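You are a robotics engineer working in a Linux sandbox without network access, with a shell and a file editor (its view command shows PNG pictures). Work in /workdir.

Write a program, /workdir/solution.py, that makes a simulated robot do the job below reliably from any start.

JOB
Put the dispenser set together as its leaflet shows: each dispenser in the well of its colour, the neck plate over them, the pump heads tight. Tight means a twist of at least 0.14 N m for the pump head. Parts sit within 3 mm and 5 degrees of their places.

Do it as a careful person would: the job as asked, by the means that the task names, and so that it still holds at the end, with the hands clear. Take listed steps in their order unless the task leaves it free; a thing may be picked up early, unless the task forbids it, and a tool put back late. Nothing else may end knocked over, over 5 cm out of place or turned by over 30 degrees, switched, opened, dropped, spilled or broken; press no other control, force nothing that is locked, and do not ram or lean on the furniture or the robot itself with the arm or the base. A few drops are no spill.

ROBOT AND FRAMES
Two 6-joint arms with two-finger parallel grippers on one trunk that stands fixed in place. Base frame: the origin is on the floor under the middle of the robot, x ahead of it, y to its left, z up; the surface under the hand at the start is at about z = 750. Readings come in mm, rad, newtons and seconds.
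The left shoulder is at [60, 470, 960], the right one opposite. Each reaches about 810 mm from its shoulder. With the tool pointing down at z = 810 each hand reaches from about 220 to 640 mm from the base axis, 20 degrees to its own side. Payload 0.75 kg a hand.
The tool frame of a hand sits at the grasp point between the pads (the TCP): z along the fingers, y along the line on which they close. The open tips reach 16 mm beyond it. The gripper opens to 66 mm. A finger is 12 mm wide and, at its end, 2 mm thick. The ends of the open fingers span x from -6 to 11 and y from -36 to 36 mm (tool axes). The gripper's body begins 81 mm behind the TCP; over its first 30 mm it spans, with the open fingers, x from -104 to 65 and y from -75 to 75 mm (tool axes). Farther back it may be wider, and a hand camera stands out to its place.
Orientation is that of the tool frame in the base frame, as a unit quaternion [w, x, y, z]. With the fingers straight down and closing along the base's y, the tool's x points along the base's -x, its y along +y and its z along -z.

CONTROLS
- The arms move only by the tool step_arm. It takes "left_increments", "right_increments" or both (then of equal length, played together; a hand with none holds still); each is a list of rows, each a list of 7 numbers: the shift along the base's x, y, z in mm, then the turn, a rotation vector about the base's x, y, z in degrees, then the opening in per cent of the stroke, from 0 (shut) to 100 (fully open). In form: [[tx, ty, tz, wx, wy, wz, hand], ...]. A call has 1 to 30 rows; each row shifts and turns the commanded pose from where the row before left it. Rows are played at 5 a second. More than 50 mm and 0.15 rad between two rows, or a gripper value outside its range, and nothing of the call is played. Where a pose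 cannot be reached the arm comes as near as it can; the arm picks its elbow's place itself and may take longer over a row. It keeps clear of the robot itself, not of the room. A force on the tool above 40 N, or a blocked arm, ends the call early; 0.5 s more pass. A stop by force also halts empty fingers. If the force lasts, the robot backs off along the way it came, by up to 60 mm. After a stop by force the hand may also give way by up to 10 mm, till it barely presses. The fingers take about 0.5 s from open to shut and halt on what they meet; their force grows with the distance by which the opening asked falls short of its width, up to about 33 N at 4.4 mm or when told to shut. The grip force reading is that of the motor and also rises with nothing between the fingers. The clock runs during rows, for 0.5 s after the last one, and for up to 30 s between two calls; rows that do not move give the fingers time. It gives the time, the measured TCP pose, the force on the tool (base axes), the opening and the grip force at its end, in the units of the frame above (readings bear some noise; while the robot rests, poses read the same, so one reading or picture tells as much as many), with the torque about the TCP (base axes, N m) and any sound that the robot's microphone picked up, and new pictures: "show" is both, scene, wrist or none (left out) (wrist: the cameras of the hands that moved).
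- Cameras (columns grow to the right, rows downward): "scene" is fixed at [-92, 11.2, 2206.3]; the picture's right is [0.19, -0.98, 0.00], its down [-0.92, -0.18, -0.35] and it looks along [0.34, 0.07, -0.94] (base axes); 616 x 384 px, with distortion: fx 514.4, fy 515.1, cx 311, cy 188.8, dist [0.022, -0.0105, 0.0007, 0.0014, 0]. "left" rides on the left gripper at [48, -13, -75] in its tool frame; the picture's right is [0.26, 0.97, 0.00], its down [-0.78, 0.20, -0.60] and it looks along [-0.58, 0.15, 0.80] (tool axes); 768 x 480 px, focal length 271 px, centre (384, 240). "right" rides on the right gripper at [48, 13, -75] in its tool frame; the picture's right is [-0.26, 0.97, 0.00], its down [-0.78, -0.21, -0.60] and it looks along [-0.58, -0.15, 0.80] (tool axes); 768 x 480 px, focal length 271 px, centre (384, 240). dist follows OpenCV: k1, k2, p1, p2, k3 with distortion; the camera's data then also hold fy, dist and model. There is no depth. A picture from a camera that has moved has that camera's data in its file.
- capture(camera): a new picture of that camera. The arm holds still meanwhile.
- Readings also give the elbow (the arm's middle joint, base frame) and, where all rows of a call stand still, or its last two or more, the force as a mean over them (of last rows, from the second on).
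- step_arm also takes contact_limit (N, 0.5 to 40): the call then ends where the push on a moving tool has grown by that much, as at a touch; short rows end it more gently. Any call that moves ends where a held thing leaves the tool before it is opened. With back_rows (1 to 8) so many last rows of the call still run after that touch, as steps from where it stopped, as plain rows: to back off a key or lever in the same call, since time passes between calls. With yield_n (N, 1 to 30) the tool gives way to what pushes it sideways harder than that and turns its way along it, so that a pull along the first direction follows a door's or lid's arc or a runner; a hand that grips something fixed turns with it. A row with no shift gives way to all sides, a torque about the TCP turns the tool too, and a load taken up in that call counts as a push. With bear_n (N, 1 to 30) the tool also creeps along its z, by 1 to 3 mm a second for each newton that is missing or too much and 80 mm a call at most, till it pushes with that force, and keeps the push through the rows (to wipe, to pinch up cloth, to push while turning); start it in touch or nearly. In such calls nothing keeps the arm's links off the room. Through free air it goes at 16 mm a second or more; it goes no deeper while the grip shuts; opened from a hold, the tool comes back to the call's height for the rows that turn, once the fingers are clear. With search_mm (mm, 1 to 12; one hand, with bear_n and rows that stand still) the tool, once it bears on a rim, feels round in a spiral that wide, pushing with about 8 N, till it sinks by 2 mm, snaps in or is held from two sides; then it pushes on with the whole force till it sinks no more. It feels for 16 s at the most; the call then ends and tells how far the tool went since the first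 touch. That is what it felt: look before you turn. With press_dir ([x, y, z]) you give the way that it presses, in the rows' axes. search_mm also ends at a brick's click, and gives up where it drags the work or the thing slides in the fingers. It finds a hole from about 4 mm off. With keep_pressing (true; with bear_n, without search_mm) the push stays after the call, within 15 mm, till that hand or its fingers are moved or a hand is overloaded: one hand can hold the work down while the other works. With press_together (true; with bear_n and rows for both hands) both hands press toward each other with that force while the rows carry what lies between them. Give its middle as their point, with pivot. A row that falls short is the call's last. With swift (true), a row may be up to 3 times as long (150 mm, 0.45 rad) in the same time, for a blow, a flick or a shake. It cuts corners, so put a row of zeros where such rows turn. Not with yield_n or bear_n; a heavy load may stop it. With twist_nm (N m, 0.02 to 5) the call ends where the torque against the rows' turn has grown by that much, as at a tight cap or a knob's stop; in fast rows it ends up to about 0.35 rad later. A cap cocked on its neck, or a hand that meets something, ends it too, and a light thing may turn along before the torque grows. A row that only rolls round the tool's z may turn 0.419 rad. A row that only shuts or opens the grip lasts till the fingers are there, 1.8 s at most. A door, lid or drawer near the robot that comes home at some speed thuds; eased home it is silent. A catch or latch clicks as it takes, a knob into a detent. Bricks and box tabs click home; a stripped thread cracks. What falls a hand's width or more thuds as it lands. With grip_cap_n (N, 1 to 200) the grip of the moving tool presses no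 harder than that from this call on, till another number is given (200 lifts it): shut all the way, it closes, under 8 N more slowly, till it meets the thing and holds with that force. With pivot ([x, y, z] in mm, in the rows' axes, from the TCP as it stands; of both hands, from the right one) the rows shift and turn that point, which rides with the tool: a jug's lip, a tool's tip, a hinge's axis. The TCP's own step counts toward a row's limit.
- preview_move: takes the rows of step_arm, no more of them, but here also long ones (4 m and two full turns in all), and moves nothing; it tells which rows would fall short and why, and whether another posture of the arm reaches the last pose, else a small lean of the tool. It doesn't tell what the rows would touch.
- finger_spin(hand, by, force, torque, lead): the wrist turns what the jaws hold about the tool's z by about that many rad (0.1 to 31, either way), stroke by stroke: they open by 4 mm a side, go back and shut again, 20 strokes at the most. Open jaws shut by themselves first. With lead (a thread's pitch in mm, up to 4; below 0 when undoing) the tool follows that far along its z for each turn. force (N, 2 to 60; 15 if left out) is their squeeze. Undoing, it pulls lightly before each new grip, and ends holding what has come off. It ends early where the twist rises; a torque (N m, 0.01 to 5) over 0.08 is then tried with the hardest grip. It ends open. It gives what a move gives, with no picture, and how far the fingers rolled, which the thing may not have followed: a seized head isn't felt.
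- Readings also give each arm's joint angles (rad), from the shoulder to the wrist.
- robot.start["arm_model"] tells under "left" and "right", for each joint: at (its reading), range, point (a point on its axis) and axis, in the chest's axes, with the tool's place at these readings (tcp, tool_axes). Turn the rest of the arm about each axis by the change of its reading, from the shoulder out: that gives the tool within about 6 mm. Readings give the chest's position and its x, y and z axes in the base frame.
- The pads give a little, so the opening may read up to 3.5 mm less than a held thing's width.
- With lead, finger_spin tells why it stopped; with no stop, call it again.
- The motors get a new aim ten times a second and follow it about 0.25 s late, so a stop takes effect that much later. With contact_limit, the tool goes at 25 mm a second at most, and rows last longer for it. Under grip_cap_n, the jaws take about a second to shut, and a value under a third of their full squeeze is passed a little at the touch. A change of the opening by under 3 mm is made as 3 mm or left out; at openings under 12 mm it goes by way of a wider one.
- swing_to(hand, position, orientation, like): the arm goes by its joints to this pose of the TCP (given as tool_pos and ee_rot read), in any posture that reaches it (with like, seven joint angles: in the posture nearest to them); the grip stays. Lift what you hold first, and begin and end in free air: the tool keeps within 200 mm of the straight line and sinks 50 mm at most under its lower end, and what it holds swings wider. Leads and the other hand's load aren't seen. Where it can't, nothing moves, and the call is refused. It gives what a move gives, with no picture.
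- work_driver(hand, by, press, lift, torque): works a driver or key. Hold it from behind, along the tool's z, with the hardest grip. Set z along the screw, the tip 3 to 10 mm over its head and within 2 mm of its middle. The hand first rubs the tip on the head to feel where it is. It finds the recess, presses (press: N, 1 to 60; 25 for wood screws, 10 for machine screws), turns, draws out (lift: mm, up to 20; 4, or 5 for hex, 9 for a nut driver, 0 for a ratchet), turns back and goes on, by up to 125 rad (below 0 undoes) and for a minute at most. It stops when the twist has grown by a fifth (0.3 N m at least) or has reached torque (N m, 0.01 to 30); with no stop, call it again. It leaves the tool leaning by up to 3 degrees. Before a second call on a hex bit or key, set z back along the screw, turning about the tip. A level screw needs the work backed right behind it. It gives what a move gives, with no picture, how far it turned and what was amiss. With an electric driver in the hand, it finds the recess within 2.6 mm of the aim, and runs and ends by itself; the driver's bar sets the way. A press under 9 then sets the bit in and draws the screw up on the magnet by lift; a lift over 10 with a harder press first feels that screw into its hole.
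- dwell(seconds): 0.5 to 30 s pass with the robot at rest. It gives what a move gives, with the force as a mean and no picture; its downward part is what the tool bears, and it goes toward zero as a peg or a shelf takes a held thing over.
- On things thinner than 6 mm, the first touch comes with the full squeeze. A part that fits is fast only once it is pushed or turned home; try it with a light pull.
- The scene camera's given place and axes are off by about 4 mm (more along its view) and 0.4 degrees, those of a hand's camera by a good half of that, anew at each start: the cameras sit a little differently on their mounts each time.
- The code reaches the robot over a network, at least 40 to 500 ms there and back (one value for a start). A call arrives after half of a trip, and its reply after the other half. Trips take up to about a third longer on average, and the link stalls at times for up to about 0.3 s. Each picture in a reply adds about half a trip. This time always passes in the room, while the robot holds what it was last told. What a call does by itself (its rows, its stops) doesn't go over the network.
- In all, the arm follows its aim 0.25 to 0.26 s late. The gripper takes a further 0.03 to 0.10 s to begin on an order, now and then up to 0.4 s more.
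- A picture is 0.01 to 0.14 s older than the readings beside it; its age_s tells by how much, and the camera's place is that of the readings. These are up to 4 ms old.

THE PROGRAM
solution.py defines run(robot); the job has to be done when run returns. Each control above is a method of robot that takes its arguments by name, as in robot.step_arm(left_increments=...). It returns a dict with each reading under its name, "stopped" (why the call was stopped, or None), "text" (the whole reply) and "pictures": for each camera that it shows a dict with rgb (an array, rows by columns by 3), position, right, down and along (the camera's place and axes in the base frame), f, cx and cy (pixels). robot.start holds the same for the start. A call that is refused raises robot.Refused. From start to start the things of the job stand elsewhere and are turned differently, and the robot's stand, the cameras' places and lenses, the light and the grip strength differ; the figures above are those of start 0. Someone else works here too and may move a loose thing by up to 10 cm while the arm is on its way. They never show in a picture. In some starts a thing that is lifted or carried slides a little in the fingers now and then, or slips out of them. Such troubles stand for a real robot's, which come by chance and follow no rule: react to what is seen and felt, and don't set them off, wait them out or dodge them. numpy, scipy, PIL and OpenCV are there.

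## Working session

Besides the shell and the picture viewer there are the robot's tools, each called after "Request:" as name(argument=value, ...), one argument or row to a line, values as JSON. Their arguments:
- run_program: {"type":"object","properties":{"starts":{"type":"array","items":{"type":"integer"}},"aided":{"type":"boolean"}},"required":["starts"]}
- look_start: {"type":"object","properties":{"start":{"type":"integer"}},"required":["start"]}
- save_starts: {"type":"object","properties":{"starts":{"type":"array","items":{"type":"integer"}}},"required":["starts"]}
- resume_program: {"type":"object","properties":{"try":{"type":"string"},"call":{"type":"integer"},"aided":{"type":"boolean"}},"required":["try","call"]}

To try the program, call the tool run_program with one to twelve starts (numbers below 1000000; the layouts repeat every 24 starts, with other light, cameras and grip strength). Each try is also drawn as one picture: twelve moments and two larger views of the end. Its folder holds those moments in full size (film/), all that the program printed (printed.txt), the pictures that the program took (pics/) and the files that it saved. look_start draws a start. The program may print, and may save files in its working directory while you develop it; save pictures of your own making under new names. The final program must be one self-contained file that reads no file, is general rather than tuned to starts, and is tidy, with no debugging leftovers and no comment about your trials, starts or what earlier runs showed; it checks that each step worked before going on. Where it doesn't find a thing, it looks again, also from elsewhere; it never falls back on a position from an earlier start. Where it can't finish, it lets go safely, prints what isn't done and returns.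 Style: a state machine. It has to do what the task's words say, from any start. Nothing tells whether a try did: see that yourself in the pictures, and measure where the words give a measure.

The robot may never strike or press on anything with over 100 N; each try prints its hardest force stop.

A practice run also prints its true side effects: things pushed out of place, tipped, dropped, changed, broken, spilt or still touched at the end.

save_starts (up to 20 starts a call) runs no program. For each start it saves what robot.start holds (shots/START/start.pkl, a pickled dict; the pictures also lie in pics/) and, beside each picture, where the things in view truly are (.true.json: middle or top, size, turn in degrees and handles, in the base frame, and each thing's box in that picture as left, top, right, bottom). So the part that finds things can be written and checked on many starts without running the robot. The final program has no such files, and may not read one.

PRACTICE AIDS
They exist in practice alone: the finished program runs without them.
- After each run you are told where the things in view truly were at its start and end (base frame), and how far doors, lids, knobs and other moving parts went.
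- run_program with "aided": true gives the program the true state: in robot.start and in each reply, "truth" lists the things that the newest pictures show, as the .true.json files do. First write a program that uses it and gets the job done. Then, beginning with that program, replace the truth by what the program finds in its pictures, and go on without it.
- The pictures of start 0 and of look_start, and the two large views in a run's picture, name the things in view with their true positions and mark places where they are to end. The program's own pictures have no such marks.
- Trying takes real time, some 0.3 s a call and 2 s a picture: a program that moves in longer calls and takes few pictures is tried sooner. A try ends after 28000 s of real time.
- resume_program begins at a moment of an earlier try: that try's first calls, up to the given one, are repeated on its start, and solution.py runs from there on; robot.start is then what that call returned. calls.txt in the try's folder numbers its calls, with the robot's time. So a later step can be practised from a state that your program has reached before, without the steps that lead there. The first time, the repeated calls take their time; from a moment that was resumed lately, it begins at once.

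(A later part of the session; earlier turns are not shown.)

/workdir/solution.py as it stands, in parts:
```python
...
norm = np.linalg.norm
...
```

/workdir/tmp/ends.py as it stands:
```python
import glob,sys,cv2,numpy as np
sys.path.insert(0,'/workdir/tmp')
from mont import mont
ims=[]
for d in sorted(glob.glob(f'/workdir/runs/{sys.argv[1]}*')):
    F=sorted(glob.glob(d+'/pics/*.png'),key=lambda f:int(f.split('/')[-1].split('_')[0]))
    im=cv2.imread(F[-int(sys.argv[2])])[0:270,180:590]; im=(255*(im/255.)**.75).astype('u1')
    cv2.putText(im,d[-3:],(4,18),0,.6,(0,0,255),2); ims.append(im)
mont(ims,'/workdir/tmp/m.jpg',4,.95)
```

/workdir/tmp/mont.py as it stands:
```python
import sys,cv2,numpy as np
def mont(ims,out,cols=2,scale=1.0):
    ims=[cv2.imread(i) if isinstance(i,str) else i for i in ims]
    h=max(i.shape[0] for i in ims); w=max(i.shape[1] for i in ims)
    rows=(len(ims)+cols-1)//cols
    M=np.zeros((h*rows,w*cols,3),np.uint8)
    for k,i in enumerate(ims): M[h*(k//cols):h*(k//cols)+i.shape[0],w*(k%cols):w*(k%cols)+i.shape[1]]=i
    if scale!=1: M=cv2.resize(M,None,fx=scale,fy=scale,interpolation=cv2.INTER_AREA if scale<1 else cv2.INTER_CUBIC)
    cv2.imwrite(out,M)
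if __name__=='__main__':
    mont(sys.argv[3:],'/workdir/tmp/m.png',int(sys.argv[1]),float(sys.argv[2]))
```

Request:
run_program(
  starts=[264,265,268,272,273,274,277,278,281,284],
)

```text
start 264: the program ran to its end; ended at 1834 s after 1150 calls; force stops 0; side effects: none; picture: runs/042_start264/film.png
truly, at the start (base frame, mm): dispenser caddy middle [483.0, -56.0, 779.0], turned -90.0 degrees; shampoo dispenser middle [536.0, 84.0, 814.0], turned -171.0 degrees; shower gel dispenser middle [398.0, 153.0, 814.0], turned 25.0 degrees; body lotion dispenser middle [514.0, 177.0, 814.0], turned -18.0 degrees; neck plate middle [396.0, 3.0, 762.0], turned -74.0 degrees; pump head middle [398.0, -330.0, 760.0], turned -110.0 degrees; pump head middle [363.0, -84.0, 770.0], turned 159.0 degrees; pump head middle [524.0, -306.0, 769.0], turned 160.0 degrees; work board middle [438.0, -56.0, 785.0], turned -90.0 degrees; blue towel middle [437.0, -462.0, 771.0], its own corners [[443.0, -417.0, 753.0], [511.0, -529.0, 753.0], [442.0, -580.0, 758.0], [334.0, -377.0, 754.0]], 29% lying open
truly, at the end (base frame, mm): dispenser caddy middle [376.0, 31.0, 779.0], turned -90.0 degrees; shampoo dispenser middle [376.0, 89.0, 822.0], turned 179.0 degrees; shower gel dispenser middle [376.0, 30.0, 822.0], turned -91.0 degrees; body lotion dispenser middle [376.0, -27.0, 822.0], turned -1.0 degrees; neck plate middle [377.0, 30.0, 858.0], turned -90.0 degrees; pump head middle [372.0, -28.0, 857.0], turned -78.0 degrees; pump head middle [376.0, 84.0, 857.0], turned -5.0 degrees; pump head middle [372.0, 33.0, 857.0], turned -123.0 degrees; yellow t-shirt middle [423.0, 524.0, 784.0], its own corners (two of the hem, then the upper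 outer ends) [[327.0, 492.0, 753.0], [419.0, 489.0, 751.0], [492.0, 452.0, 754.0], [389.0, 619.0, 751.0]], the middle of its top edge [518.0, 564.0, 761.0], 23% lying open; blue towel middle [437.0, -462.0, 771.0], its own corners [[443.0, -417.0, 753.0], [511.0, -529.0, 753.0], [442.0, -580.0, 758.0], [332.0, -377.0, 754.0]], 29% lying open; dispenser set leaflet middle [642.0, 448.0, 883.0], turned -89.0 degrees
A pump head is tight; its last twist read 0.32 N m.
A pump head is tight; its last twist read 0.22 N m.
A pump head is tight; its last twist read 0.25 N m.
The dispenser set is put together.

start 265: the program ran to its end; ended at 1742 s after 1082 calls; force stops 0; side effects: none; picture: runs/042_start265/film.png
truly, at the start (base frame, mm): dispenser caddy middle [499.0, 27.0, 779.0], turned -105.0 degrees; shampoo dispenser middle [458.0, 405.0, 806.0], turned 174.0 degrees; shower gel dispenser middle [449.0, 200.0, 814.0], turned -176.0 degrees; body lotion dispenser middle [357.0, 340.0, 814.0], turned 35.0 degrees; neck plate middle [327.0, 77.0, 761.0], turned -81.0 degrees; pump head middle [378.0, -172.0, 764.0], turned -109.0 degrees; pump head middle [529.0, 154.0, 774.0], turned 154.0 degrees; pump head middle [501.0, -137.0, 774.0], turned 65.0 degrees; work board middle [452.0, 100.0, 785.0], turned -90.0 degrees; blue towel middle [437.0, -312.0, 771.0], its own corners [[443.0, -267.0, 753.0], [511.0, -379.0, 753.0], [442.0, -430.0, 758.0], [334.0, -227.0, 754.0]], 29% lying open; dispenser set leaflet middle [635.0, 585.0, 883.0], turned -90.0 degrees; yellow t-shirt middle [423.0, 674.0, 784.0], its own corners (two of the hem, then the upper outer ends) [[327.0, 642.0, 753.0], [419.0, 639.0, 751.0], [492.0, 602.0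, 754.0], [389.0, 769.0, 751.0]], the middle of its top edge [518.0, 714.0, 761.0], 23% lying open; white box middle [712.0, -50.0, 825.0], turned -93.0 degrees
truly, at the end (base frame, mm): dispenser caddy middle [396.0, 26.0, 779.0], turned -81.0 degrees; shampoo dispenser middle [387.0, 83.0, 822.0], turned 8.0 degrees; shower gel dispenser middle [396.0, 26.0, 822.0], turned 99.0 degrees; body lotion dispenser middle [405.0, -32.0, 822.0], turned 7.0 degrees; neck plate middle [397.0, 25.0, 858.0], turned -81.0 degrees; pump head middle [401.0, -32.0, 857.0], turned -82.0 degrees; pump head middle [398.0, 30.0, 857.0], turned 156.0 degrees; pump head middle [392.0, 81.0, 857.0], turned 64.0 degrees; blue towel middle [437.0, -312.0, 771.0], its own corners [[443.0, -267.0, 753.0], [511.0, -379.0, 753.0], [442.0, -430.0, 758.0], [334.0, -227.0, 754.0]], 29% lying open; yellow t-shirt middle [423.0, 674.0, 784.0], its own corners (two of the hem, then the upper outer ends) [[327.0, 642.0, 753.0], [419.0, 639.0, 751.0], [492.0, 602.0, 754.0], [389.0, 769.0, 751.0]], the middle of its top edge [518.0, 714.0, 761.0], 23% lying open
A pump head is tight; its last twist read 0.26 N m.
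A pump head is tight; its last twist read 0.25 N m.
A pump head is tight; its last twist read 0.24 N m.
The dispenser set is put together.

start 268: the program ran to its end; ended at 1701 s after 1103 calls; force stops 0; side effects: none; picture: runs/042_start268/film.png
truly, at the start (base frame, mm): dispenser caddy middle [374.0, 52.0, 779.0], turned -90.0 degrees; shampoo dispenser middle [302.0, 363.0, 772.0], turned -116.0 degrees; shower gel dispenser middle [399.0, 210.0, 814.0], turned 0.0 degrees; body lotion dispenser middle [365.0, 290.0, 814.0], turned 45.0 degrees; neck plate middle [237.0, 0.0, 762.0], turned 98.0 degrees; pump head middle [270.0, -61.0, 781.0], turned -121.0 degrees; pump head middle [319.0, -182.0, 775.0], turned 30.0 degrees; pump head middle [338.0, -76.0, 770.0], turned 91.0 degrees; work board middle [329.0, 53.0, 785.0], turned -90.0 degrees; blue towel middle [337.0, -362.0, 771.0], its own corners [[343.0, -317.0, 753.0], [411.0, -429.0, 753.0], [342.0, -480.0, 758.0], [234.0, -277.0, 754.0]], 29% lying open; white box middle [612.0, -100.0, 825.0], turned -93.0 degrees
truly, at the end (base frame, mm): dispenser caddy middle [374.0, 52.0, 779.0], turned -90.0 degrees; shampoo dispenser middle [375.0, 110.0, 822.0], turned -1.0 degrees; shower gel dispenser middle [374.0, 52.0, 822.0], turned -90.0 degrees; body lotion dispenser middle [374.0, -6.0, 822.0], turned 89.0 degrees; neck plate middle [375.0, 52.0, 858.0], turned 90.0 degrees; pump head middle [377.0, 106.0, 857.0], turned 22.0 degrees; pump head middle [375.0, -2.0, 857.0], turned 160.0 degrees; pump head middle [374.0, 56.0, 857.0], turned -174.0 degrees; blue towel middle [337.0, -362.0, 771.0], its own corners [[343.0, -317.0, 753.0], [411.0, -429.0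, 753.0], [342.0, -480.0, 758.0], [234.0, -277.0, 754.0]], 29% lying open; yellow t-shirt middle [323.0, 624.0, 784.0], its own corners (two of the hem, then the upper outer ends) [[227.0, 592.0, 753.0], [319.0, 589.0, 751.0], [392.0, 552.0, 754.0], [289.0, 719.0, 751.0]], the middle of its top edge [418.0, 664.0, 761.0], 23% lying open; dispenser set leaflet middle [535.0, 535.0, 883.0], turned -90.0 degrees
A pump head is tight; its last twist read 0.31 N m.
A pump head is tight; its last twist read 0.24 N m.
A pump head is tight; its last twist read 0.22 N m.
The dispenser set is put together.

start 272: the program ran to its end; ended at 2199 s after 1302 calls; force stops 0; side effects: none; picture: runs/042_start272/film.png
truly, at the start (base frame, mm): dispenser caddy middle [430.0, -44.0, 779.0], turned -91.0 degrees; shampoo dispenser middle [437.0, 89.0, 814.0], turned 93.0 degrees; shower gel dispenser middle [567.0, 59.0, 772.0], turned -44.0 degrees; body lotion dispenser middle [359.0, 151.0, 814.0], turned 148.0 degrees; neck plate middle [306.0, 1.0, 762.0], turned 100.0 degrees; pump head middle [330.0, -266.0, 814.0], turned 169.0 degrees; pump head middle [381.0, -201.0, 774.0], turned 61.0 degrees; pump head middle [369.0, -66.0, 770.0], turned -3.0 degrees; work board middle [385.0, -43.0, 785.0], turned -91.0 degrees; blue towel middle [387.0, -462.0, 771.0], its own corners [[393.0, -417.0, 753.0], [461.0, -529.0, 753.0], [392.0, -580.0, 758.0], [284.0, -377.0, 754.0]], 29% lying open; white box middle [662.0, -200.0, 825.0], turned -93.0 degrees
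truly, at the end (base frame, mm): dispenser caddy middle [379.0, -38.0, 779.0], turned -67.0 degrees; shampoo dispenser middle [357.0, 16.0, 822.0], turned -159.0 degrees; shower gel dispenser middle [379.0, -38.0, 822.0], turned -157.0 degrees; body lotion dispenser middle [402.0, -91.0, 822.0], turned 111.0 degrees; neck plate middle [380.0, -38.0, 858.0], turned -67.0 degrees; pump head middle [400.0, -87.0, 857.0], turned -158.0 degrees; pump head middle [358.0, 20.0, 857.0], turned 169.0 degrees; pump head middle [380.0, -34.0, 857.0], turned 179.0 degrees; yellow t-shirt middle [373.0, 524.0, 784.0], its own corners (two of the hem, then the upper outer ends) [[277.0, 492.0, 753.0], [369.0, 489.0, 751.0], [442.0, 452.0, 754.0], [339.0, 619.0, 751.0]], the middle of its top edge [468.0, 564.0, 761.0], 23% lying open; blue towel middle [387.0, -462.0, 771.0], its own corners [[393.0, -417.0, 753.0], [461.0, -529.0, 753.0], [392.0, -580.0, 758.0], [284.0, -377.0, 754.0]], 29% lying open; dispenser set leaflet middle [587.0, 456.0, 883.0], turned -92.0 degrees; work board middle [386.0, -44.0, 785.0], turned -91.0 degrees
A pump head is tight; its last twist read 0.26 N m.
A pump head is tight; its last twist read 0.26 N m.
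SCREW: the pump head is not where it was
A pump head is tight; its last twist read 0.16 N m.
The dispenser set is put together.

start 273: the program ran to its end; ended at 1921 s after 1204 calls; force stops 0; side effects: none; picture: runs/042_start273/film.png
truly, at the start (base frame, mm): dispenser caddy middle [418.0, 69.0, 779.0], turned 79.0 degrees; shampoo dispenser middle [507.0, 285.0, 814.0], turned -7.0 degrees; shower gel dispenser middle [361.0, 360.0, 772.0], turned 74.0 degrees; body lotion dispenser middle [358.0, 237.0, 814.0], turned -27.0 degrees; neck plate middle [332.0, -65.0, 762.0], turned 0.0 degrees; pump head middle [321.0, -88.0, 784.0], turned -110.0 degrees; pump head middle [401.0, -123.0, 771.0], turned -109.0 degrees; pump head middle [349.0, -229.0, 762.0], turned -115.0 degrees; work board middle [402.0, 50.0, 785.0], turned -90.0 degrees; blue towel middle [387.0, -362.0, 771.0], its own corners [[393.0, -317.0, 753.0], [461.0, -429.0, 753.0], [392.0, -480.0, 758.0], [284.0, -277.0, 754.0]], 29% lying open; white box middle [662.0, -100.0, 825.0], turned -93.0 degrees
truly, at the end (base frame, mm): dispenser caddy middle [370.0, 86.0, 779.0], turned 76.0 degrees; shampoo dispenser middle [355.0, 30.0, 822.0], turned 164.0 degrees; shower gel dispenser middle [369.0, 86.0, 822.0], turned 166.0 degrees; body lotion dispenser middle [384.0, 142.0, 822.0], turned 74.0 degrees; neck plate middle [369.0, 87.0, 858.0], turned 75.0 degrees; pump head middle [368.0, 90.0, 857.0], turned -171.0 degrees; pump head middle [387.0, 138.0, 857.0], turned 35.0 degrees; pump head middle [351.0, 30.0, 857.0], turned -93.0 degrees; blue towel middle [387.0, -362.0, 771.0], its own corners [[393.0, -317.0, 753.0], [461.0, -429.0, 753.0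], [392.0, -480.0, 758.0], [283.0, -277.0, 754.0]], 29% lying open; yellow t-shirt middle [373.0, 624.0, 784.0], its own corners (two of the hem, then the upper outer ends) [[277.0, 592.0, 753.0], [369.0, 589.0, 751.0], [442.0, 552.0, 754.0], [339.0, 719.0, 751.0]], the middle of its top edge [468.0, 664.0, 761.0], 23% lying open; dispenser set leaflet middle [584.0, 561.0, 883.0], turned -89.0 degrees
A pump head is tight; its last twist read 0.27 N m.
PICK: the hand did not get to the pump head
A pump head is tight; its last twist read 0.24 N m.
A pump head is tight; its last twist read 0.24 N m.
The dispenser set is put together.

start 274: the program ran to its end; ended at 1665 s after 1142 calls; force stops 0; side effects: none; picture: runs/042_start274/film.png
truly, at the start (base frame, mm): dispenser caddy middle [407.0, 159.0, 779.0], turned 33.0 degrees; shampoo dispenser middle [588.0, 289.0, 772.0], turned -88.0 degrees; shower gel dispenser middle [296.0, 349.0, 814.0], turned 78.0 degrees; body lotion dispenser middle [405.0, 317.0, 814.0], turned 82.0 degrees; neck plate middle [407.0, -43.0, 762.0], turned -14.0 degrees; pump head middle [274.0, -51.0, 769.0], turned -142.0 degrees; pump head middle [320.0, 12.0, 770.0], turned -161.0 degrees; pump head middle [432.0, -172.0, 765.0], turned -97.0 degrees; work board middle [402.0, 100.0, 785.0], turned -90.0 degrees; white box middle [662.0, -50.0, 825.0], turned -93.0 degrees; blue towel middle [387.0, -312.0, 771.0], its own corners [[393.0, -267.0, 753.0], [461.0, -379.0, 753.0], [392.0, -430.0, 758.0], [284.0, -227.0, 754.0]], 29% lying open; dispenser set leaflet middle [575.0, 594.0, 883.0], turned -90.0 degrees
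truly, at the end (base frame, mm): dispenser caddy middle [406.0, 160.0, 779.0], turned 33.0 degrees; shampoo dispenser middle [357.0, 128.0, 822.0], turned -59.0 degrees; shower gel dispenser middle [406.0, 160.0, 822.0], turned 31.0 degrees; body lotion dispenser middle [455.0, 191.0, 822.0], turned -59.0 degrees; neck plate middle [405.0, 159.0, 858.0], turned 33.0 degrees; pump head middle [459.0, 189.0, 857.0], turned 67.0 degrees; pump head middle [411.0, 160.0, 857.0], turned 98.0 degrees; pump head middle [356.0, 133.0, 857.0], turned -168.0 degrees; blue towel middle [387.0, -312.0, 771.0], its own corners [[393.0, -267.0, 753.0], [461.0, -379.0, 753.0], [392.0, -430.0, 758.0], [284.0, -227.0, 754.0]], 29% lying open; yellow t-shirt middle [373.0, 674.0, 784.0], its own corners (two of the hem, then the upper outer ends) [[277.0, 642.0, 753.0], [369.0, 639.0, 751.0], [442.0, 602.0, 754.0], [339.0, 769.0, 751.0]], the middle of its top edge [468.0, 714.0, 761.0], 23% lying open; dispenser set leaflet middle [575.0, 594.0, 883.0], turned -90.0 degrees
A pump head is tight; its last twist read 0.21 N m.
A pump head is tight; its last twist read 0.20 N m.
A pump head is tight; its last twist read 0.26 N m.
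The dispenser set is put together.

start 277: the program ran to its end; ended at 1608 s after 1077 calls; force stops 0; side effects: none; picture: runs/042_start277/film.png
truly, at the start (base frame, mm): dispenser caddy middle [397.0, -50.0, 779.0], turned -90.0 degrees; shampoo dispenser middle [242.0, 25.0, 814.0], turned 1.0 degrees; shower gel dispenser middle [316.0, 158.0, 814.0], turned -149.0 degrees; body lotion dispenser middle [422.0, 85.0, 814.0], turned -30.0 degrees; neck plate middle [284.0, -127.0, 762.0], turned -85.0 degrees; pump head middle [302.0, -224.0, 778.0], turned -101.0 degrees; pump head middle [327.0, -98.0, 775.0], turned -31.0 degrees; pump head middle [352.0, -155.0, 770.0], turned -14.0 degrees; work board middle [352.0, -50.0, 785.0], turned -90.0 degrees; white box middle [612.0, -200.0, 825.0], turned -93.0 degrees; blue towel middle [337.0, -462.0, 771.0], its own corners [[343.0, -417.0, 753.0], [411.0, -529.0, 753.0], [342.0, -580.0, 758.0], [234.0, -377.0, 754.0]], 29% lying open
truly, at the end (base frame, mm): dispenser caddy middle [399.0, -30.0, 779.0], turned -82.0 degrees; shampoo dispenser middle [391.0, 28.0, 822.0], turned 6.0 degrees; shower gel dispenser middle [399.0, -30.0, 822.0], turned 97.0 degrees; body lotion dispenser middle [407.0, -87.0, 822.0], turned -83.0 degrees; neck plate middle [398.0, -29.0, 858.0], turned 97.0 degrees; pump head middle [408.0, -82.0, 857.0], turned 163.0 degrees; pump head middle [393.0, 32.0, 857.0], turned 159.0 degrees; pump head middle [401.0, -26.0, 857.0], turned 147.0 degrees; blue towel middle [337.0, -462.0, 771.0], its own corners [[343.0, -417.0, 753.0], [411.0, -529.0, 753.0], [342.0, -580.0, 758.0], [234.0, -377.0, 754.0]], 29% lying open; yellow t-shirt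 middle [323.0, 524.0, 784.0], its own corners (two of the hem, then the upper outer ends) [[227.0, 492.0, 753.0], [319.0, 489.0, 751.0], [392.0, 452.0, 754.0], [289.0, 619.0, 751.0]], the middle of its top edge [418.0, 564.0, 761.0], 23% lying open; dispenser set leaflet middle [536.0, 452.0, 883.0], turned -90.0 degrees; work board middle [352.0, -50.0, 785.0], turned -90.0 degrees
A pump head is tight; its last twist read 0.25 N m.
A pump head is tight; its last twist read 0.24 N m.
A pump head is tight; its last twist read 0.23 N m.
The dispenser set is put together.

start 278: the program ran to its end; ended at 1644 s after 1077 calls; force stops 0; side effects: none; picture: runs/042_start278/film.png
truly, at the start (base frame, mm): dispenser caddy middle [397.0, -50.0, 779.0], turned -90.0 degrees; shampoo dispenser middle [342.0, 117.0, 814.0], turned 18.0 degrees; shower gel dispenser middle [257.0, 120.0, 814.0], turned -50.0 degrees; body lotion dispenser middle [354.0, 191.0, 814.0], turned 0.0 degrees; neck plate middle [298.0, -189.0, 762.0], turned -2.0 degrees; pump head middle [230.0, -115.0, 770.0], turned 125.0 degrees; pump head middle [245.0, -231.0, 784.0], turned -150.0 degrees; pump head middle [370.0, -328.0, 762.0], turned -113.0 degrees; work board middle [352.0, -50.0, 785.0], turned -90.0 degrees; blue towel middle [337.0, -462.0, 771.0], its own corners [[343.0, -417.0, 753.0], [411.0, -529.0, 753.0], [342.0, -580.0, 758.0], [234.0, -377.0, 754.0]], 29% lying open; white box middle [612.0, -200.0, 825.0], turned -93.0 degrees
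truly, at the end (base frame, mm): dispenser caddy middle [397.0, -50.0, 779.0], turned -90.0 degrees; shampoo dispenser middle [398.0, 8.0, 822.0], turned 89.0 degrees; shower gel dispenser middle [397.0, -50.0, 822.0], turned 180.0 degrees; body lotion dispenser middle [397.0, -108.0, 822.0], turned -2.0 degrees; neck plate middle [397.0, -51.0, 858.0], turned 90.0 degrees; pump head middle [400.0, -105.0, 857.0], turned 142.0 degrees; pump head middle [399.0, -46.0, 857.0], turned 152.0 degrees; pump head middle [402.0, 5.0, 857.0], turned 62.0 degrees; blue towel middle [337.0, -462.0, 771.0], its own corners [[343.0, -417.0, 753.0], [411.0, -529.0, 753.0], [342.0, -580.0, 758.0], [234.0, -377.0, 754.0]], 29% lying open; yellow t-shirt middle [323.0, 524.0, 784.0], its own corners (two of the hem, then the upper outer ends) [[227.0, 492.0, 753.0], [319.0, 489.0, 751.0], [392.0, 452.0, 754.0], [289.0, 619.0, 751.0]], the middle of its top edge [418.0, 564.0, 761.0], 23% lying open; dispenser set leaflet middle [533.0, 451.0, 883.0], turned -91.0 degrees; work board middle [352.0, -50.0, 785.0], turned -90.0 degrees
SURVEY: the work board was not found
A pump head is tight; its last twist read 0.27 N m.
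A pump head is tight; its last twist read 0.23 N m.
A pump head is tight; its last twist read 0.21 N m.
The dispenser set is put together.

start 281: the program ran to its end; ended at 2037 s after 1169 calls; force stops 0; side effects: none; picture: runs/042_start281/film.png
truly, at the start (base frame, mm): dispenser caddy middle [455.0, 57.0, 779.0], turned -100.0 degrees; shampoo dispenser middle [559.0, 141.0, 814.0], turned -20.0 degrees; shower gel dispenser middle [401.0, 218.0, 814.0], turned -139.0 degrees; body lotion dispenser middle [595.0, 264.0, 814.0], turned 132.0 degrees; neck plate middle [463.0, -90.0, 762.0], turned 10.0 degrees; pump head middle [358.0, 108.0, 765.0], turned 155.0 degrees; pump head middle [364.0, -167.0, 766.0], turned 178.0 degrees; pump head middle [604.0, -83.0, 770.0], turned -4.0 degrees; work board middle [502.0, 50.0, 785.0], turned -90.0 degrees; blue towel middle [487.0, -362.0, 771.0], its own corners [[493.0, -317.0, 753.0], [561.0, -429.0, 753.0], [492.0, -480.0, 758.0], [384.0, -277.0, 754.0]], 29% lying open
truly, at the end (base frame, mm): dispenser caddy middle [423.0, 110.0, 779.0], turned -91.0 degrees; shampoo dispenser middle [424.0, 168.0, 822.0], turned -92.0 degrees; shower gel dispenser middle [423.0, 111.0, 822.0], turned -91.0 degrees; body lotion dispenser middle [422.0, 53.0, 822.0], turned 87.0 degrees; neck plate middle [424.0, 111.0, 858.0], turned 89.0 degrees; pump head middle [428.0, 166.0, 857.0], turned 60.0 degrees; pump head middle [428.0, 110.0, 857.0], turned 79.0 degrees; pump head middle [417.0, 51.0, 857.0], turned -75.0 degrees; blue towel middle [487.0, -362.0, 771.0], its own corners [[493.0, -317.0, 753.0], [561.0, -429.0, 753.0], [492.0, -480.0, 758.0], [384.0, -277.0, 754.0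]], 29% lying open; yellow t-shirt middle [473.0, 624.0, 784.0], its own corners (two of the hem, then the upper outer ends) [[377.0, 592.0, 753.0], [469.0, 589.0, 751.0], [542.0, 552.0, 754.0], [439.0, 719.0, 751.0]], the middle of its top edge [568.0, 664.0, 761.0], 23% lying open
A pump head is tight; its last twist read 0.25 N m.
RELEASE: the pump head is not where it was
A pump head is tight; its last twist read 0.26 N m.
A pump head is tight; its last twist read 0.24 N m.
The dispenser set is put together.

start 284: the program ran to its end; ended at 2106 s after 1266 calls; force stops 0; side effects: none; picture: runs/042_start284/film.png
truly, at the start (base frame, mm): dispenser caddy middle [491.0, -11.0, 779.0], turned -89.0 degrees; shampoo dispenser middle [622.0, 145.0, 772.0], turned 84.0 degrees; shower gel dispenser middle [379.0, 103.0, 814.0], turned -61.0 degrees; body lotion dispenser middle [487.0, 135.0, 814.0], turned 122.0 degrees; neck plate middle [323.0, -51.0, 761.0], turned 98.0 degrees; pump head middle [408.0, 11.0, 770.0], turned -174.0 degrees; pump head middle [427.0, -242.0, 813.0], turned -124.0 degrees; pump head middle [445.0, -136.0, 773.0], turned -32.0 degrees; work board middle [446.0, -12.0, 785.0], turned -89.0 degrees; blue towel middle [437.0, -412.0, 771.0], its own corners [[443.0, -367.0, 753.0], [511.0, -479.0, 753.0], [442.0, -530.0, 758.0], [334.0, -327.0, 754.0]], 29% lying open
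truly, at the end (base frame, mm): dispenser caddy middle [411.0, 33.0, 779.0], turned -114.0 degrees; shampoo dispenser middle [435.0, 85.0, 822.0], turned 64.0 degrees; shower gel dispenser middle [411.0, 33.0, 822.0], turned 156.0 degrees; body lotion dispenser middle [387.0, -20.0, 822.0], turned 64.0 degrees; neck plate middle [411.0, 32.0, 858.0], turned -114.0 degrees; pump head middle [415.0, 32.0, 857.0], turned 67.0 degrees; pump head middle [385.0, -24.0, 857.0], turned -24.0 degrees; pump head middle [436.0, 90.0, 857.0], turned 171.0 degrees; blue towel middle [437.0, -412.0, 771.0], its own corners [[443.0, -367.0, 753.0], [511.0, -479.0, 753.0], [442.0, -530.0, 758.0], [334.0, -327.0, 754.0]], 29% lying open; yellow t-shirt middle [423.0, 574.0, 784.0], its own corners (two of the hem, then the upper outer ends) [[327.0, 542.0, 753.0], [419.0, 539.0, 751.0], [492.0, 502.0, 754.0], [389.0, 669.0, 751.0]], the middle of its top edge [518.0, 614.0, 761.0], 23% lying open; dispenser set leaflet middle [626.0, 487.0, 883.0], turned -90.0 degrees
LIFT: the left arm was stopped: stopped in row 2 (left hand): the held thing left the tool; the commanded pose is now the measured one
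A pump head is tight; its last twist read 0.20 N m.
A pump head is tight; its last twist read 0.22 N m.
A pump head is tight; its last twist read 0.27 N m.
The dispenser set is put together.
```

```bash
cd /workdir && python3 tmp/ends.py 042 3; ls runs/042_start272; cat runs/042_start272/printed.txt | head; cmp solution.py bak/final15.py && echo same
```

```text
calls.txt
film
film.png
pics
printed.txt
solution.py
A pump head is tight; its last twist read 0.26 N m.
A pump head is tight; its last twist read 0.26 N m.
SCREW: the pump head is not where it was
A pump head is tight; its last twist read 0.16 N m.
The dispenser set is put together.
same
```

View /workdir/tmp/m.jpg

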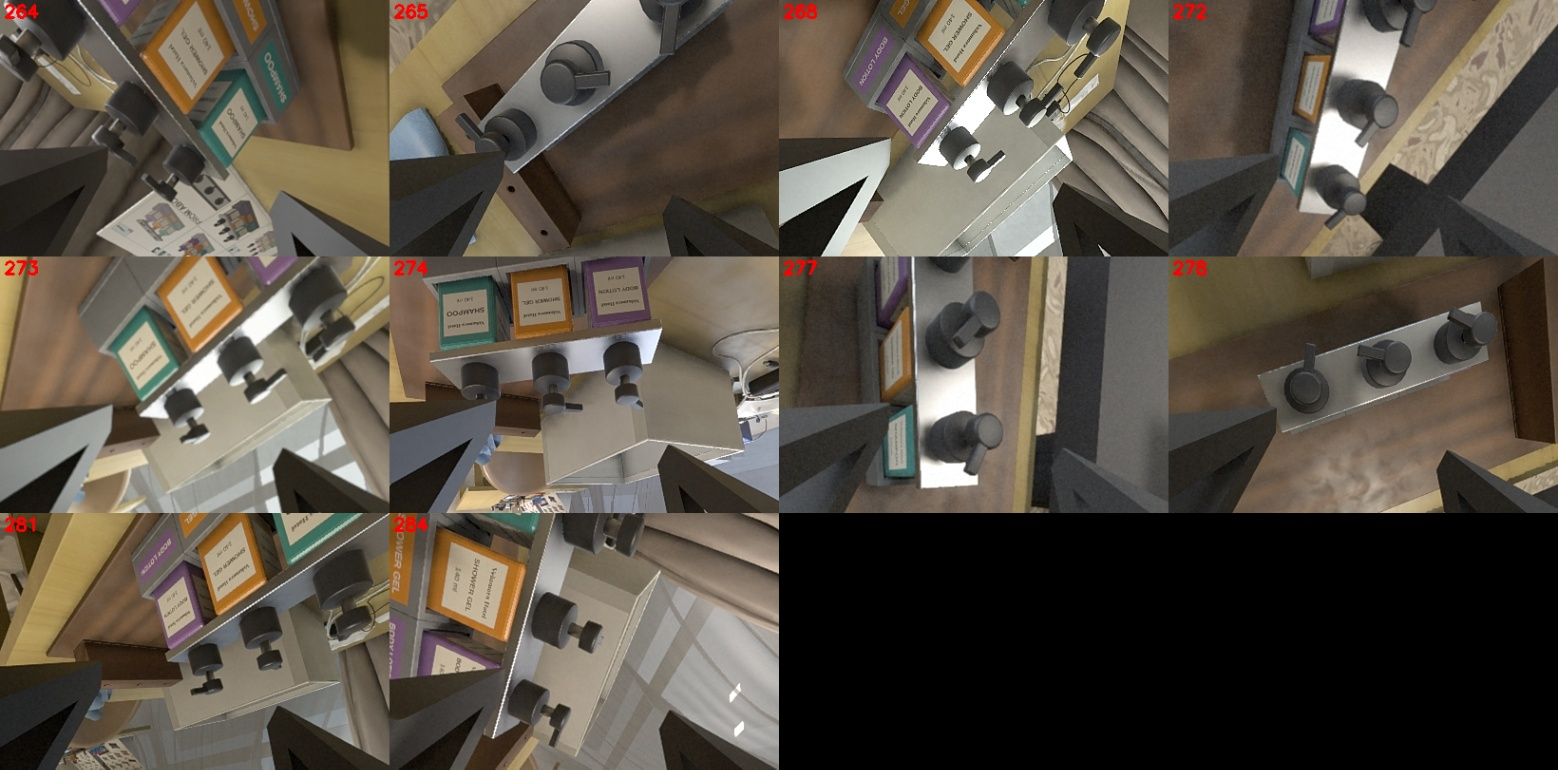

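View /workdir/runs/042_start272/film.png

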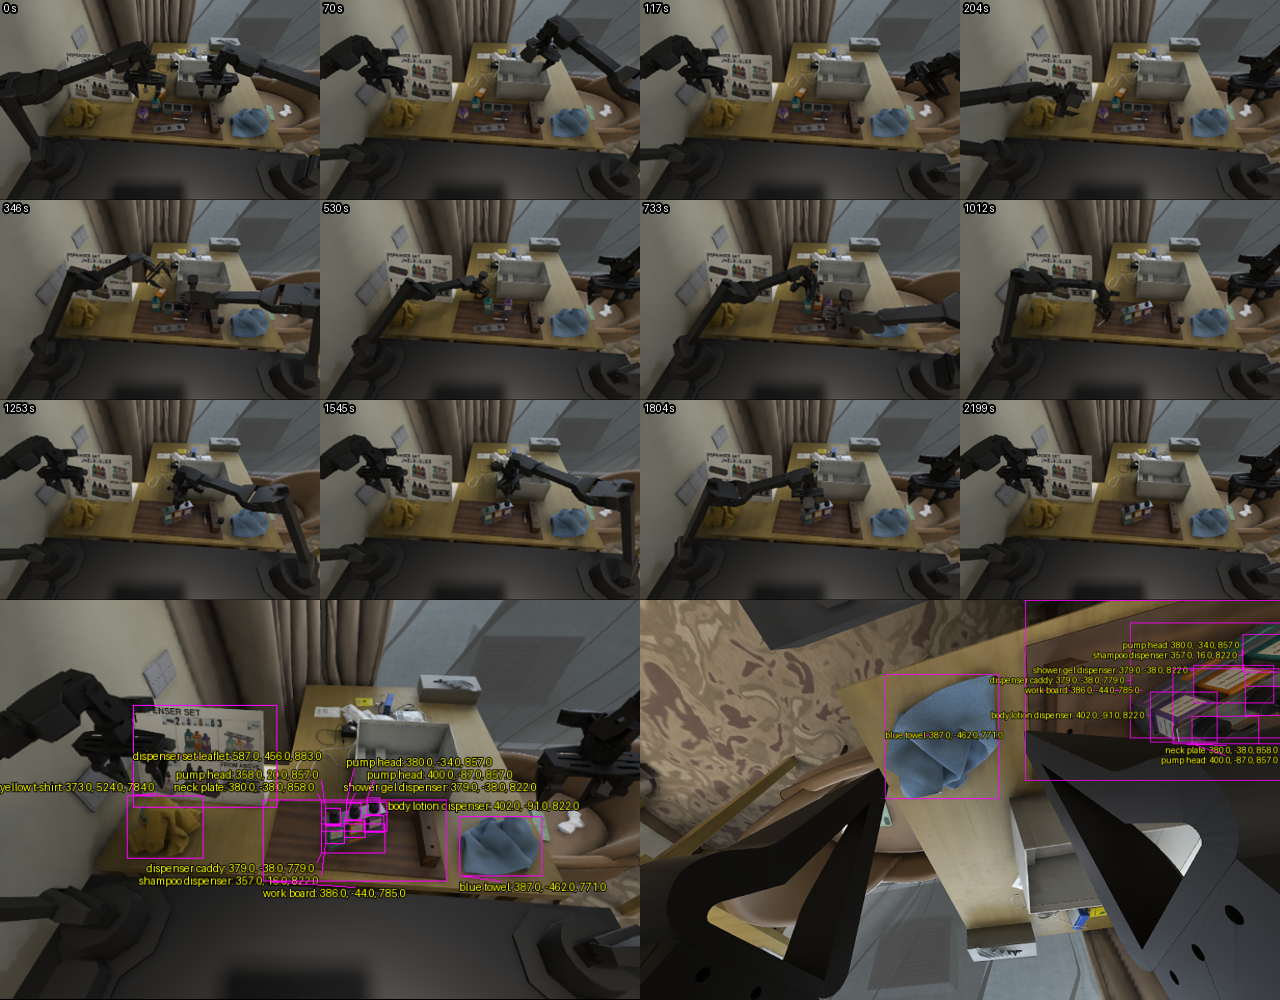

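```bash
cd /workdir && cat > tmp/meas42.py <<'E'
import numpy as np
D={
264:((483,-56),(376,31,-90),[(376,89,179),(376,30,-91),(376,-27,-1)],(377,30,-90),[(372,-28,-78),(376,84,-5),(372,33,-123)]),
265:((499,27),(396,26,-81),[(387,83,8),(396,26,99),(405,-32,7)],(397,25,-81),[(401,-32,-82),(398,30,156),(392,81,64)]),
268:((374,52),(374,52,-90),[(375,110,-1),(374,52,-90),(374,-6,89)],(375,52,90),[(377,106,22),(375,-2,160),(374,56,-174)]),
272:((430,-44),(379,-38,-67),[(357,16,-159),(379,-38,-157),(402,-91,111)],(380,-38,-67),[(400,-87,-158),(358,20,169),(380,-34,179)]),
273:((418,69),(370,86,76),[(355,30,164),(369,86,166),(384,142,74)],(369,87,75),[(368,90,-171),(387,138,35),(351,30,-93)]),
274:((407,159),(406,160,33),[(357,128,-59),(406,160,31),(455,191,-59)],(405,159,33),[(459,189,67),(411,160,98),(356,133,-168)]),
277:((397,-50),(399,-30,-82),[(391,28,6),(399,-30,97),(407,-87,-83)],(398,-29,97),[(408,-82,163),(393,32,159),(401,-26,147)]),
278:((397,-50),(397,-50,-90),[(398,8,89),(397,-50,180),(397,-108,-2)],(397,-51,90),[(400,-105,142),(399,-46,152),(402,5,62)]),
281:((455,57),(423,110,-91),[(424,168,-92),(423,111,-91),(422,53,87)],(424,111,89),[(428,166,60),(428,110,79),(417,51,-75)]),
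284:((491,-11),(411,33,-114),[(435,85,64),(411,33,156),(387,-20,64)],(411,32,-114),[(415,32,67),(385,-24,-24),(436,90,171)]),
}
for s,(c0,c,b,p,h) in D.items():
    u=np.array([np.cos(np.radians(c[2])),np.sin(np.radians(c[2]))]);C=np.array(c[:2],float)
    W=[C-58*u,C,C+58*u]
    eb=[np.linalg.norm(np.array(x[:2])-w) for x,w in zip(b,W)]
    ab=[abs((x[2]-c[2]+45)%90-45) for x in b]
    ep=np.linalg.norm(np.array(p[:2])-C);ap=abs((p[2]-c[2]+90)%180-90)
    eh=[]
    for x in h:
        a=np.radians(x[2]-90);ax=np.array(x[:2])-4.4*np.array([np.cos(a),np.sin(a)])
        eh.append(min(np.linalg.norm(ax-w) for w in W))
    print(s,"bottles %.1f mm %d deg"%(max(eb),max(ab)),"plate %.1f mm %d deg"%(ep,ap),"pump axes %.1f mm"%max(eh),"caddy moved %.0f"%np.linalg.norm(C-np.array(c0)))
E
python3 tmp/meas42.py; grep -il "thud\|crack" runs/042_*/calls.txt; grep -n -i "left the tool" runs/042_start284/calls.txt | head; head -3 runs/042_start284/calls.txt; sed -n 1,40p solution.py
```

```text
264 bottles 1.0 mm 1 deg plate 1.4 mm 0 deg pump axes 0.7 mm caddy moved 138
265 bottles 0.7 mm 2 deg plate 1.4 mm 0 deg pump axes 1.2 mm caddy moved 103
268 bottles 1.0 mm 1 deg plate 1.0 mm 0 deg pump axes 1.4 mm caddy moved 0
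272 bottles 0.9 mm 2 deg plate 1.0 mm 0 deg pump axes 1.0 mm caddy moved 51
273 bottles 1.0 mm 2 deg plate 1.4 mm 1 deg pump axes 1.4 mm caddy moved 51
274 bottles 0.7 mm 2 deg plate 1.4 mm 0 deg pump axes 0.9 mm caddy moved 1
277 bottles 0.6 mm 2 deg plate 1.4 mm 1 deg pump axes 1.3 mm caddy moved 20
278 bottles 1.0 mm 2 deg plate 1.0 mm 0 deg pump axes 1.5 mm caddy moved 0
281 bottles 1.0 mm 2 deg plate 1.4 mm 0 deg pump axes 1.1 mm caddy moved 62
284 bottles 1.1 mm 2 deg plate 1.0 mm 0 deg pump axes 0.8 mm caddy moved 91
1 0.1 s capture
2 0.3 s capture
3 1.7 s step_arm
"""Puts the dispenser set together: dispensers into their wells, the neck plate over them, pump heads tight.

The hand cameras first calibrate both arms and map the table. Every part is
found by its tints and then fitted, as a known shape, to the pictures' edges.
A planner picks the arm, hold and goal of each move, and the state machine in
the class Job carries the moves out, checking each step by sight or by feel.
"""

import collections
import copy
import enum
import functools
import itertools

import cv2
import numpy as np
from scipy import ndimage, sparse
from scipy.sparse.csgraph import connected_components
from scipy.spatial.distance import cdist
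from scipy.spatial.transform import Rotation

# ---------------------------------------------------------------- geometry
# Lengths are in mm, angles in rad, and a pose is a 4 x 4 matrix.

X, Y, Z = np.eye(3)
DEG = np.pi / 180
norm = np.linalg.norm


def unit(v):
    return v / np.maximum(norm(v, axis=-1, keepdims=True), 1e-9)


def rot(vector):
    return Rotation.from_rotvec(vector).as_matrix()


def rotvec(matrix):
    return Rotation.from_matrix(matrix).as_rotvec()
```

View /workdir/runs/042_start284/film.png

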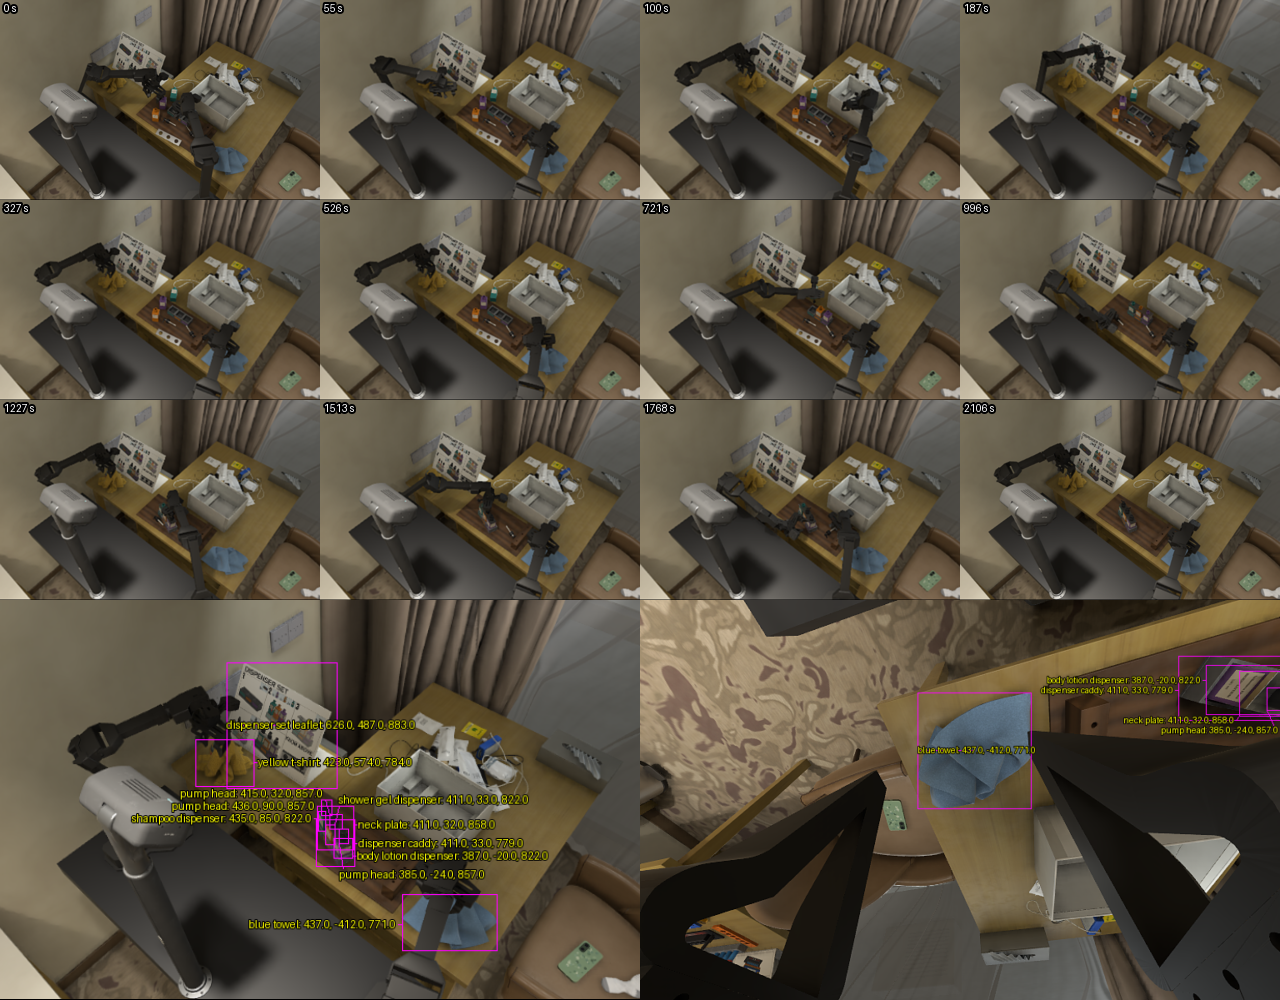

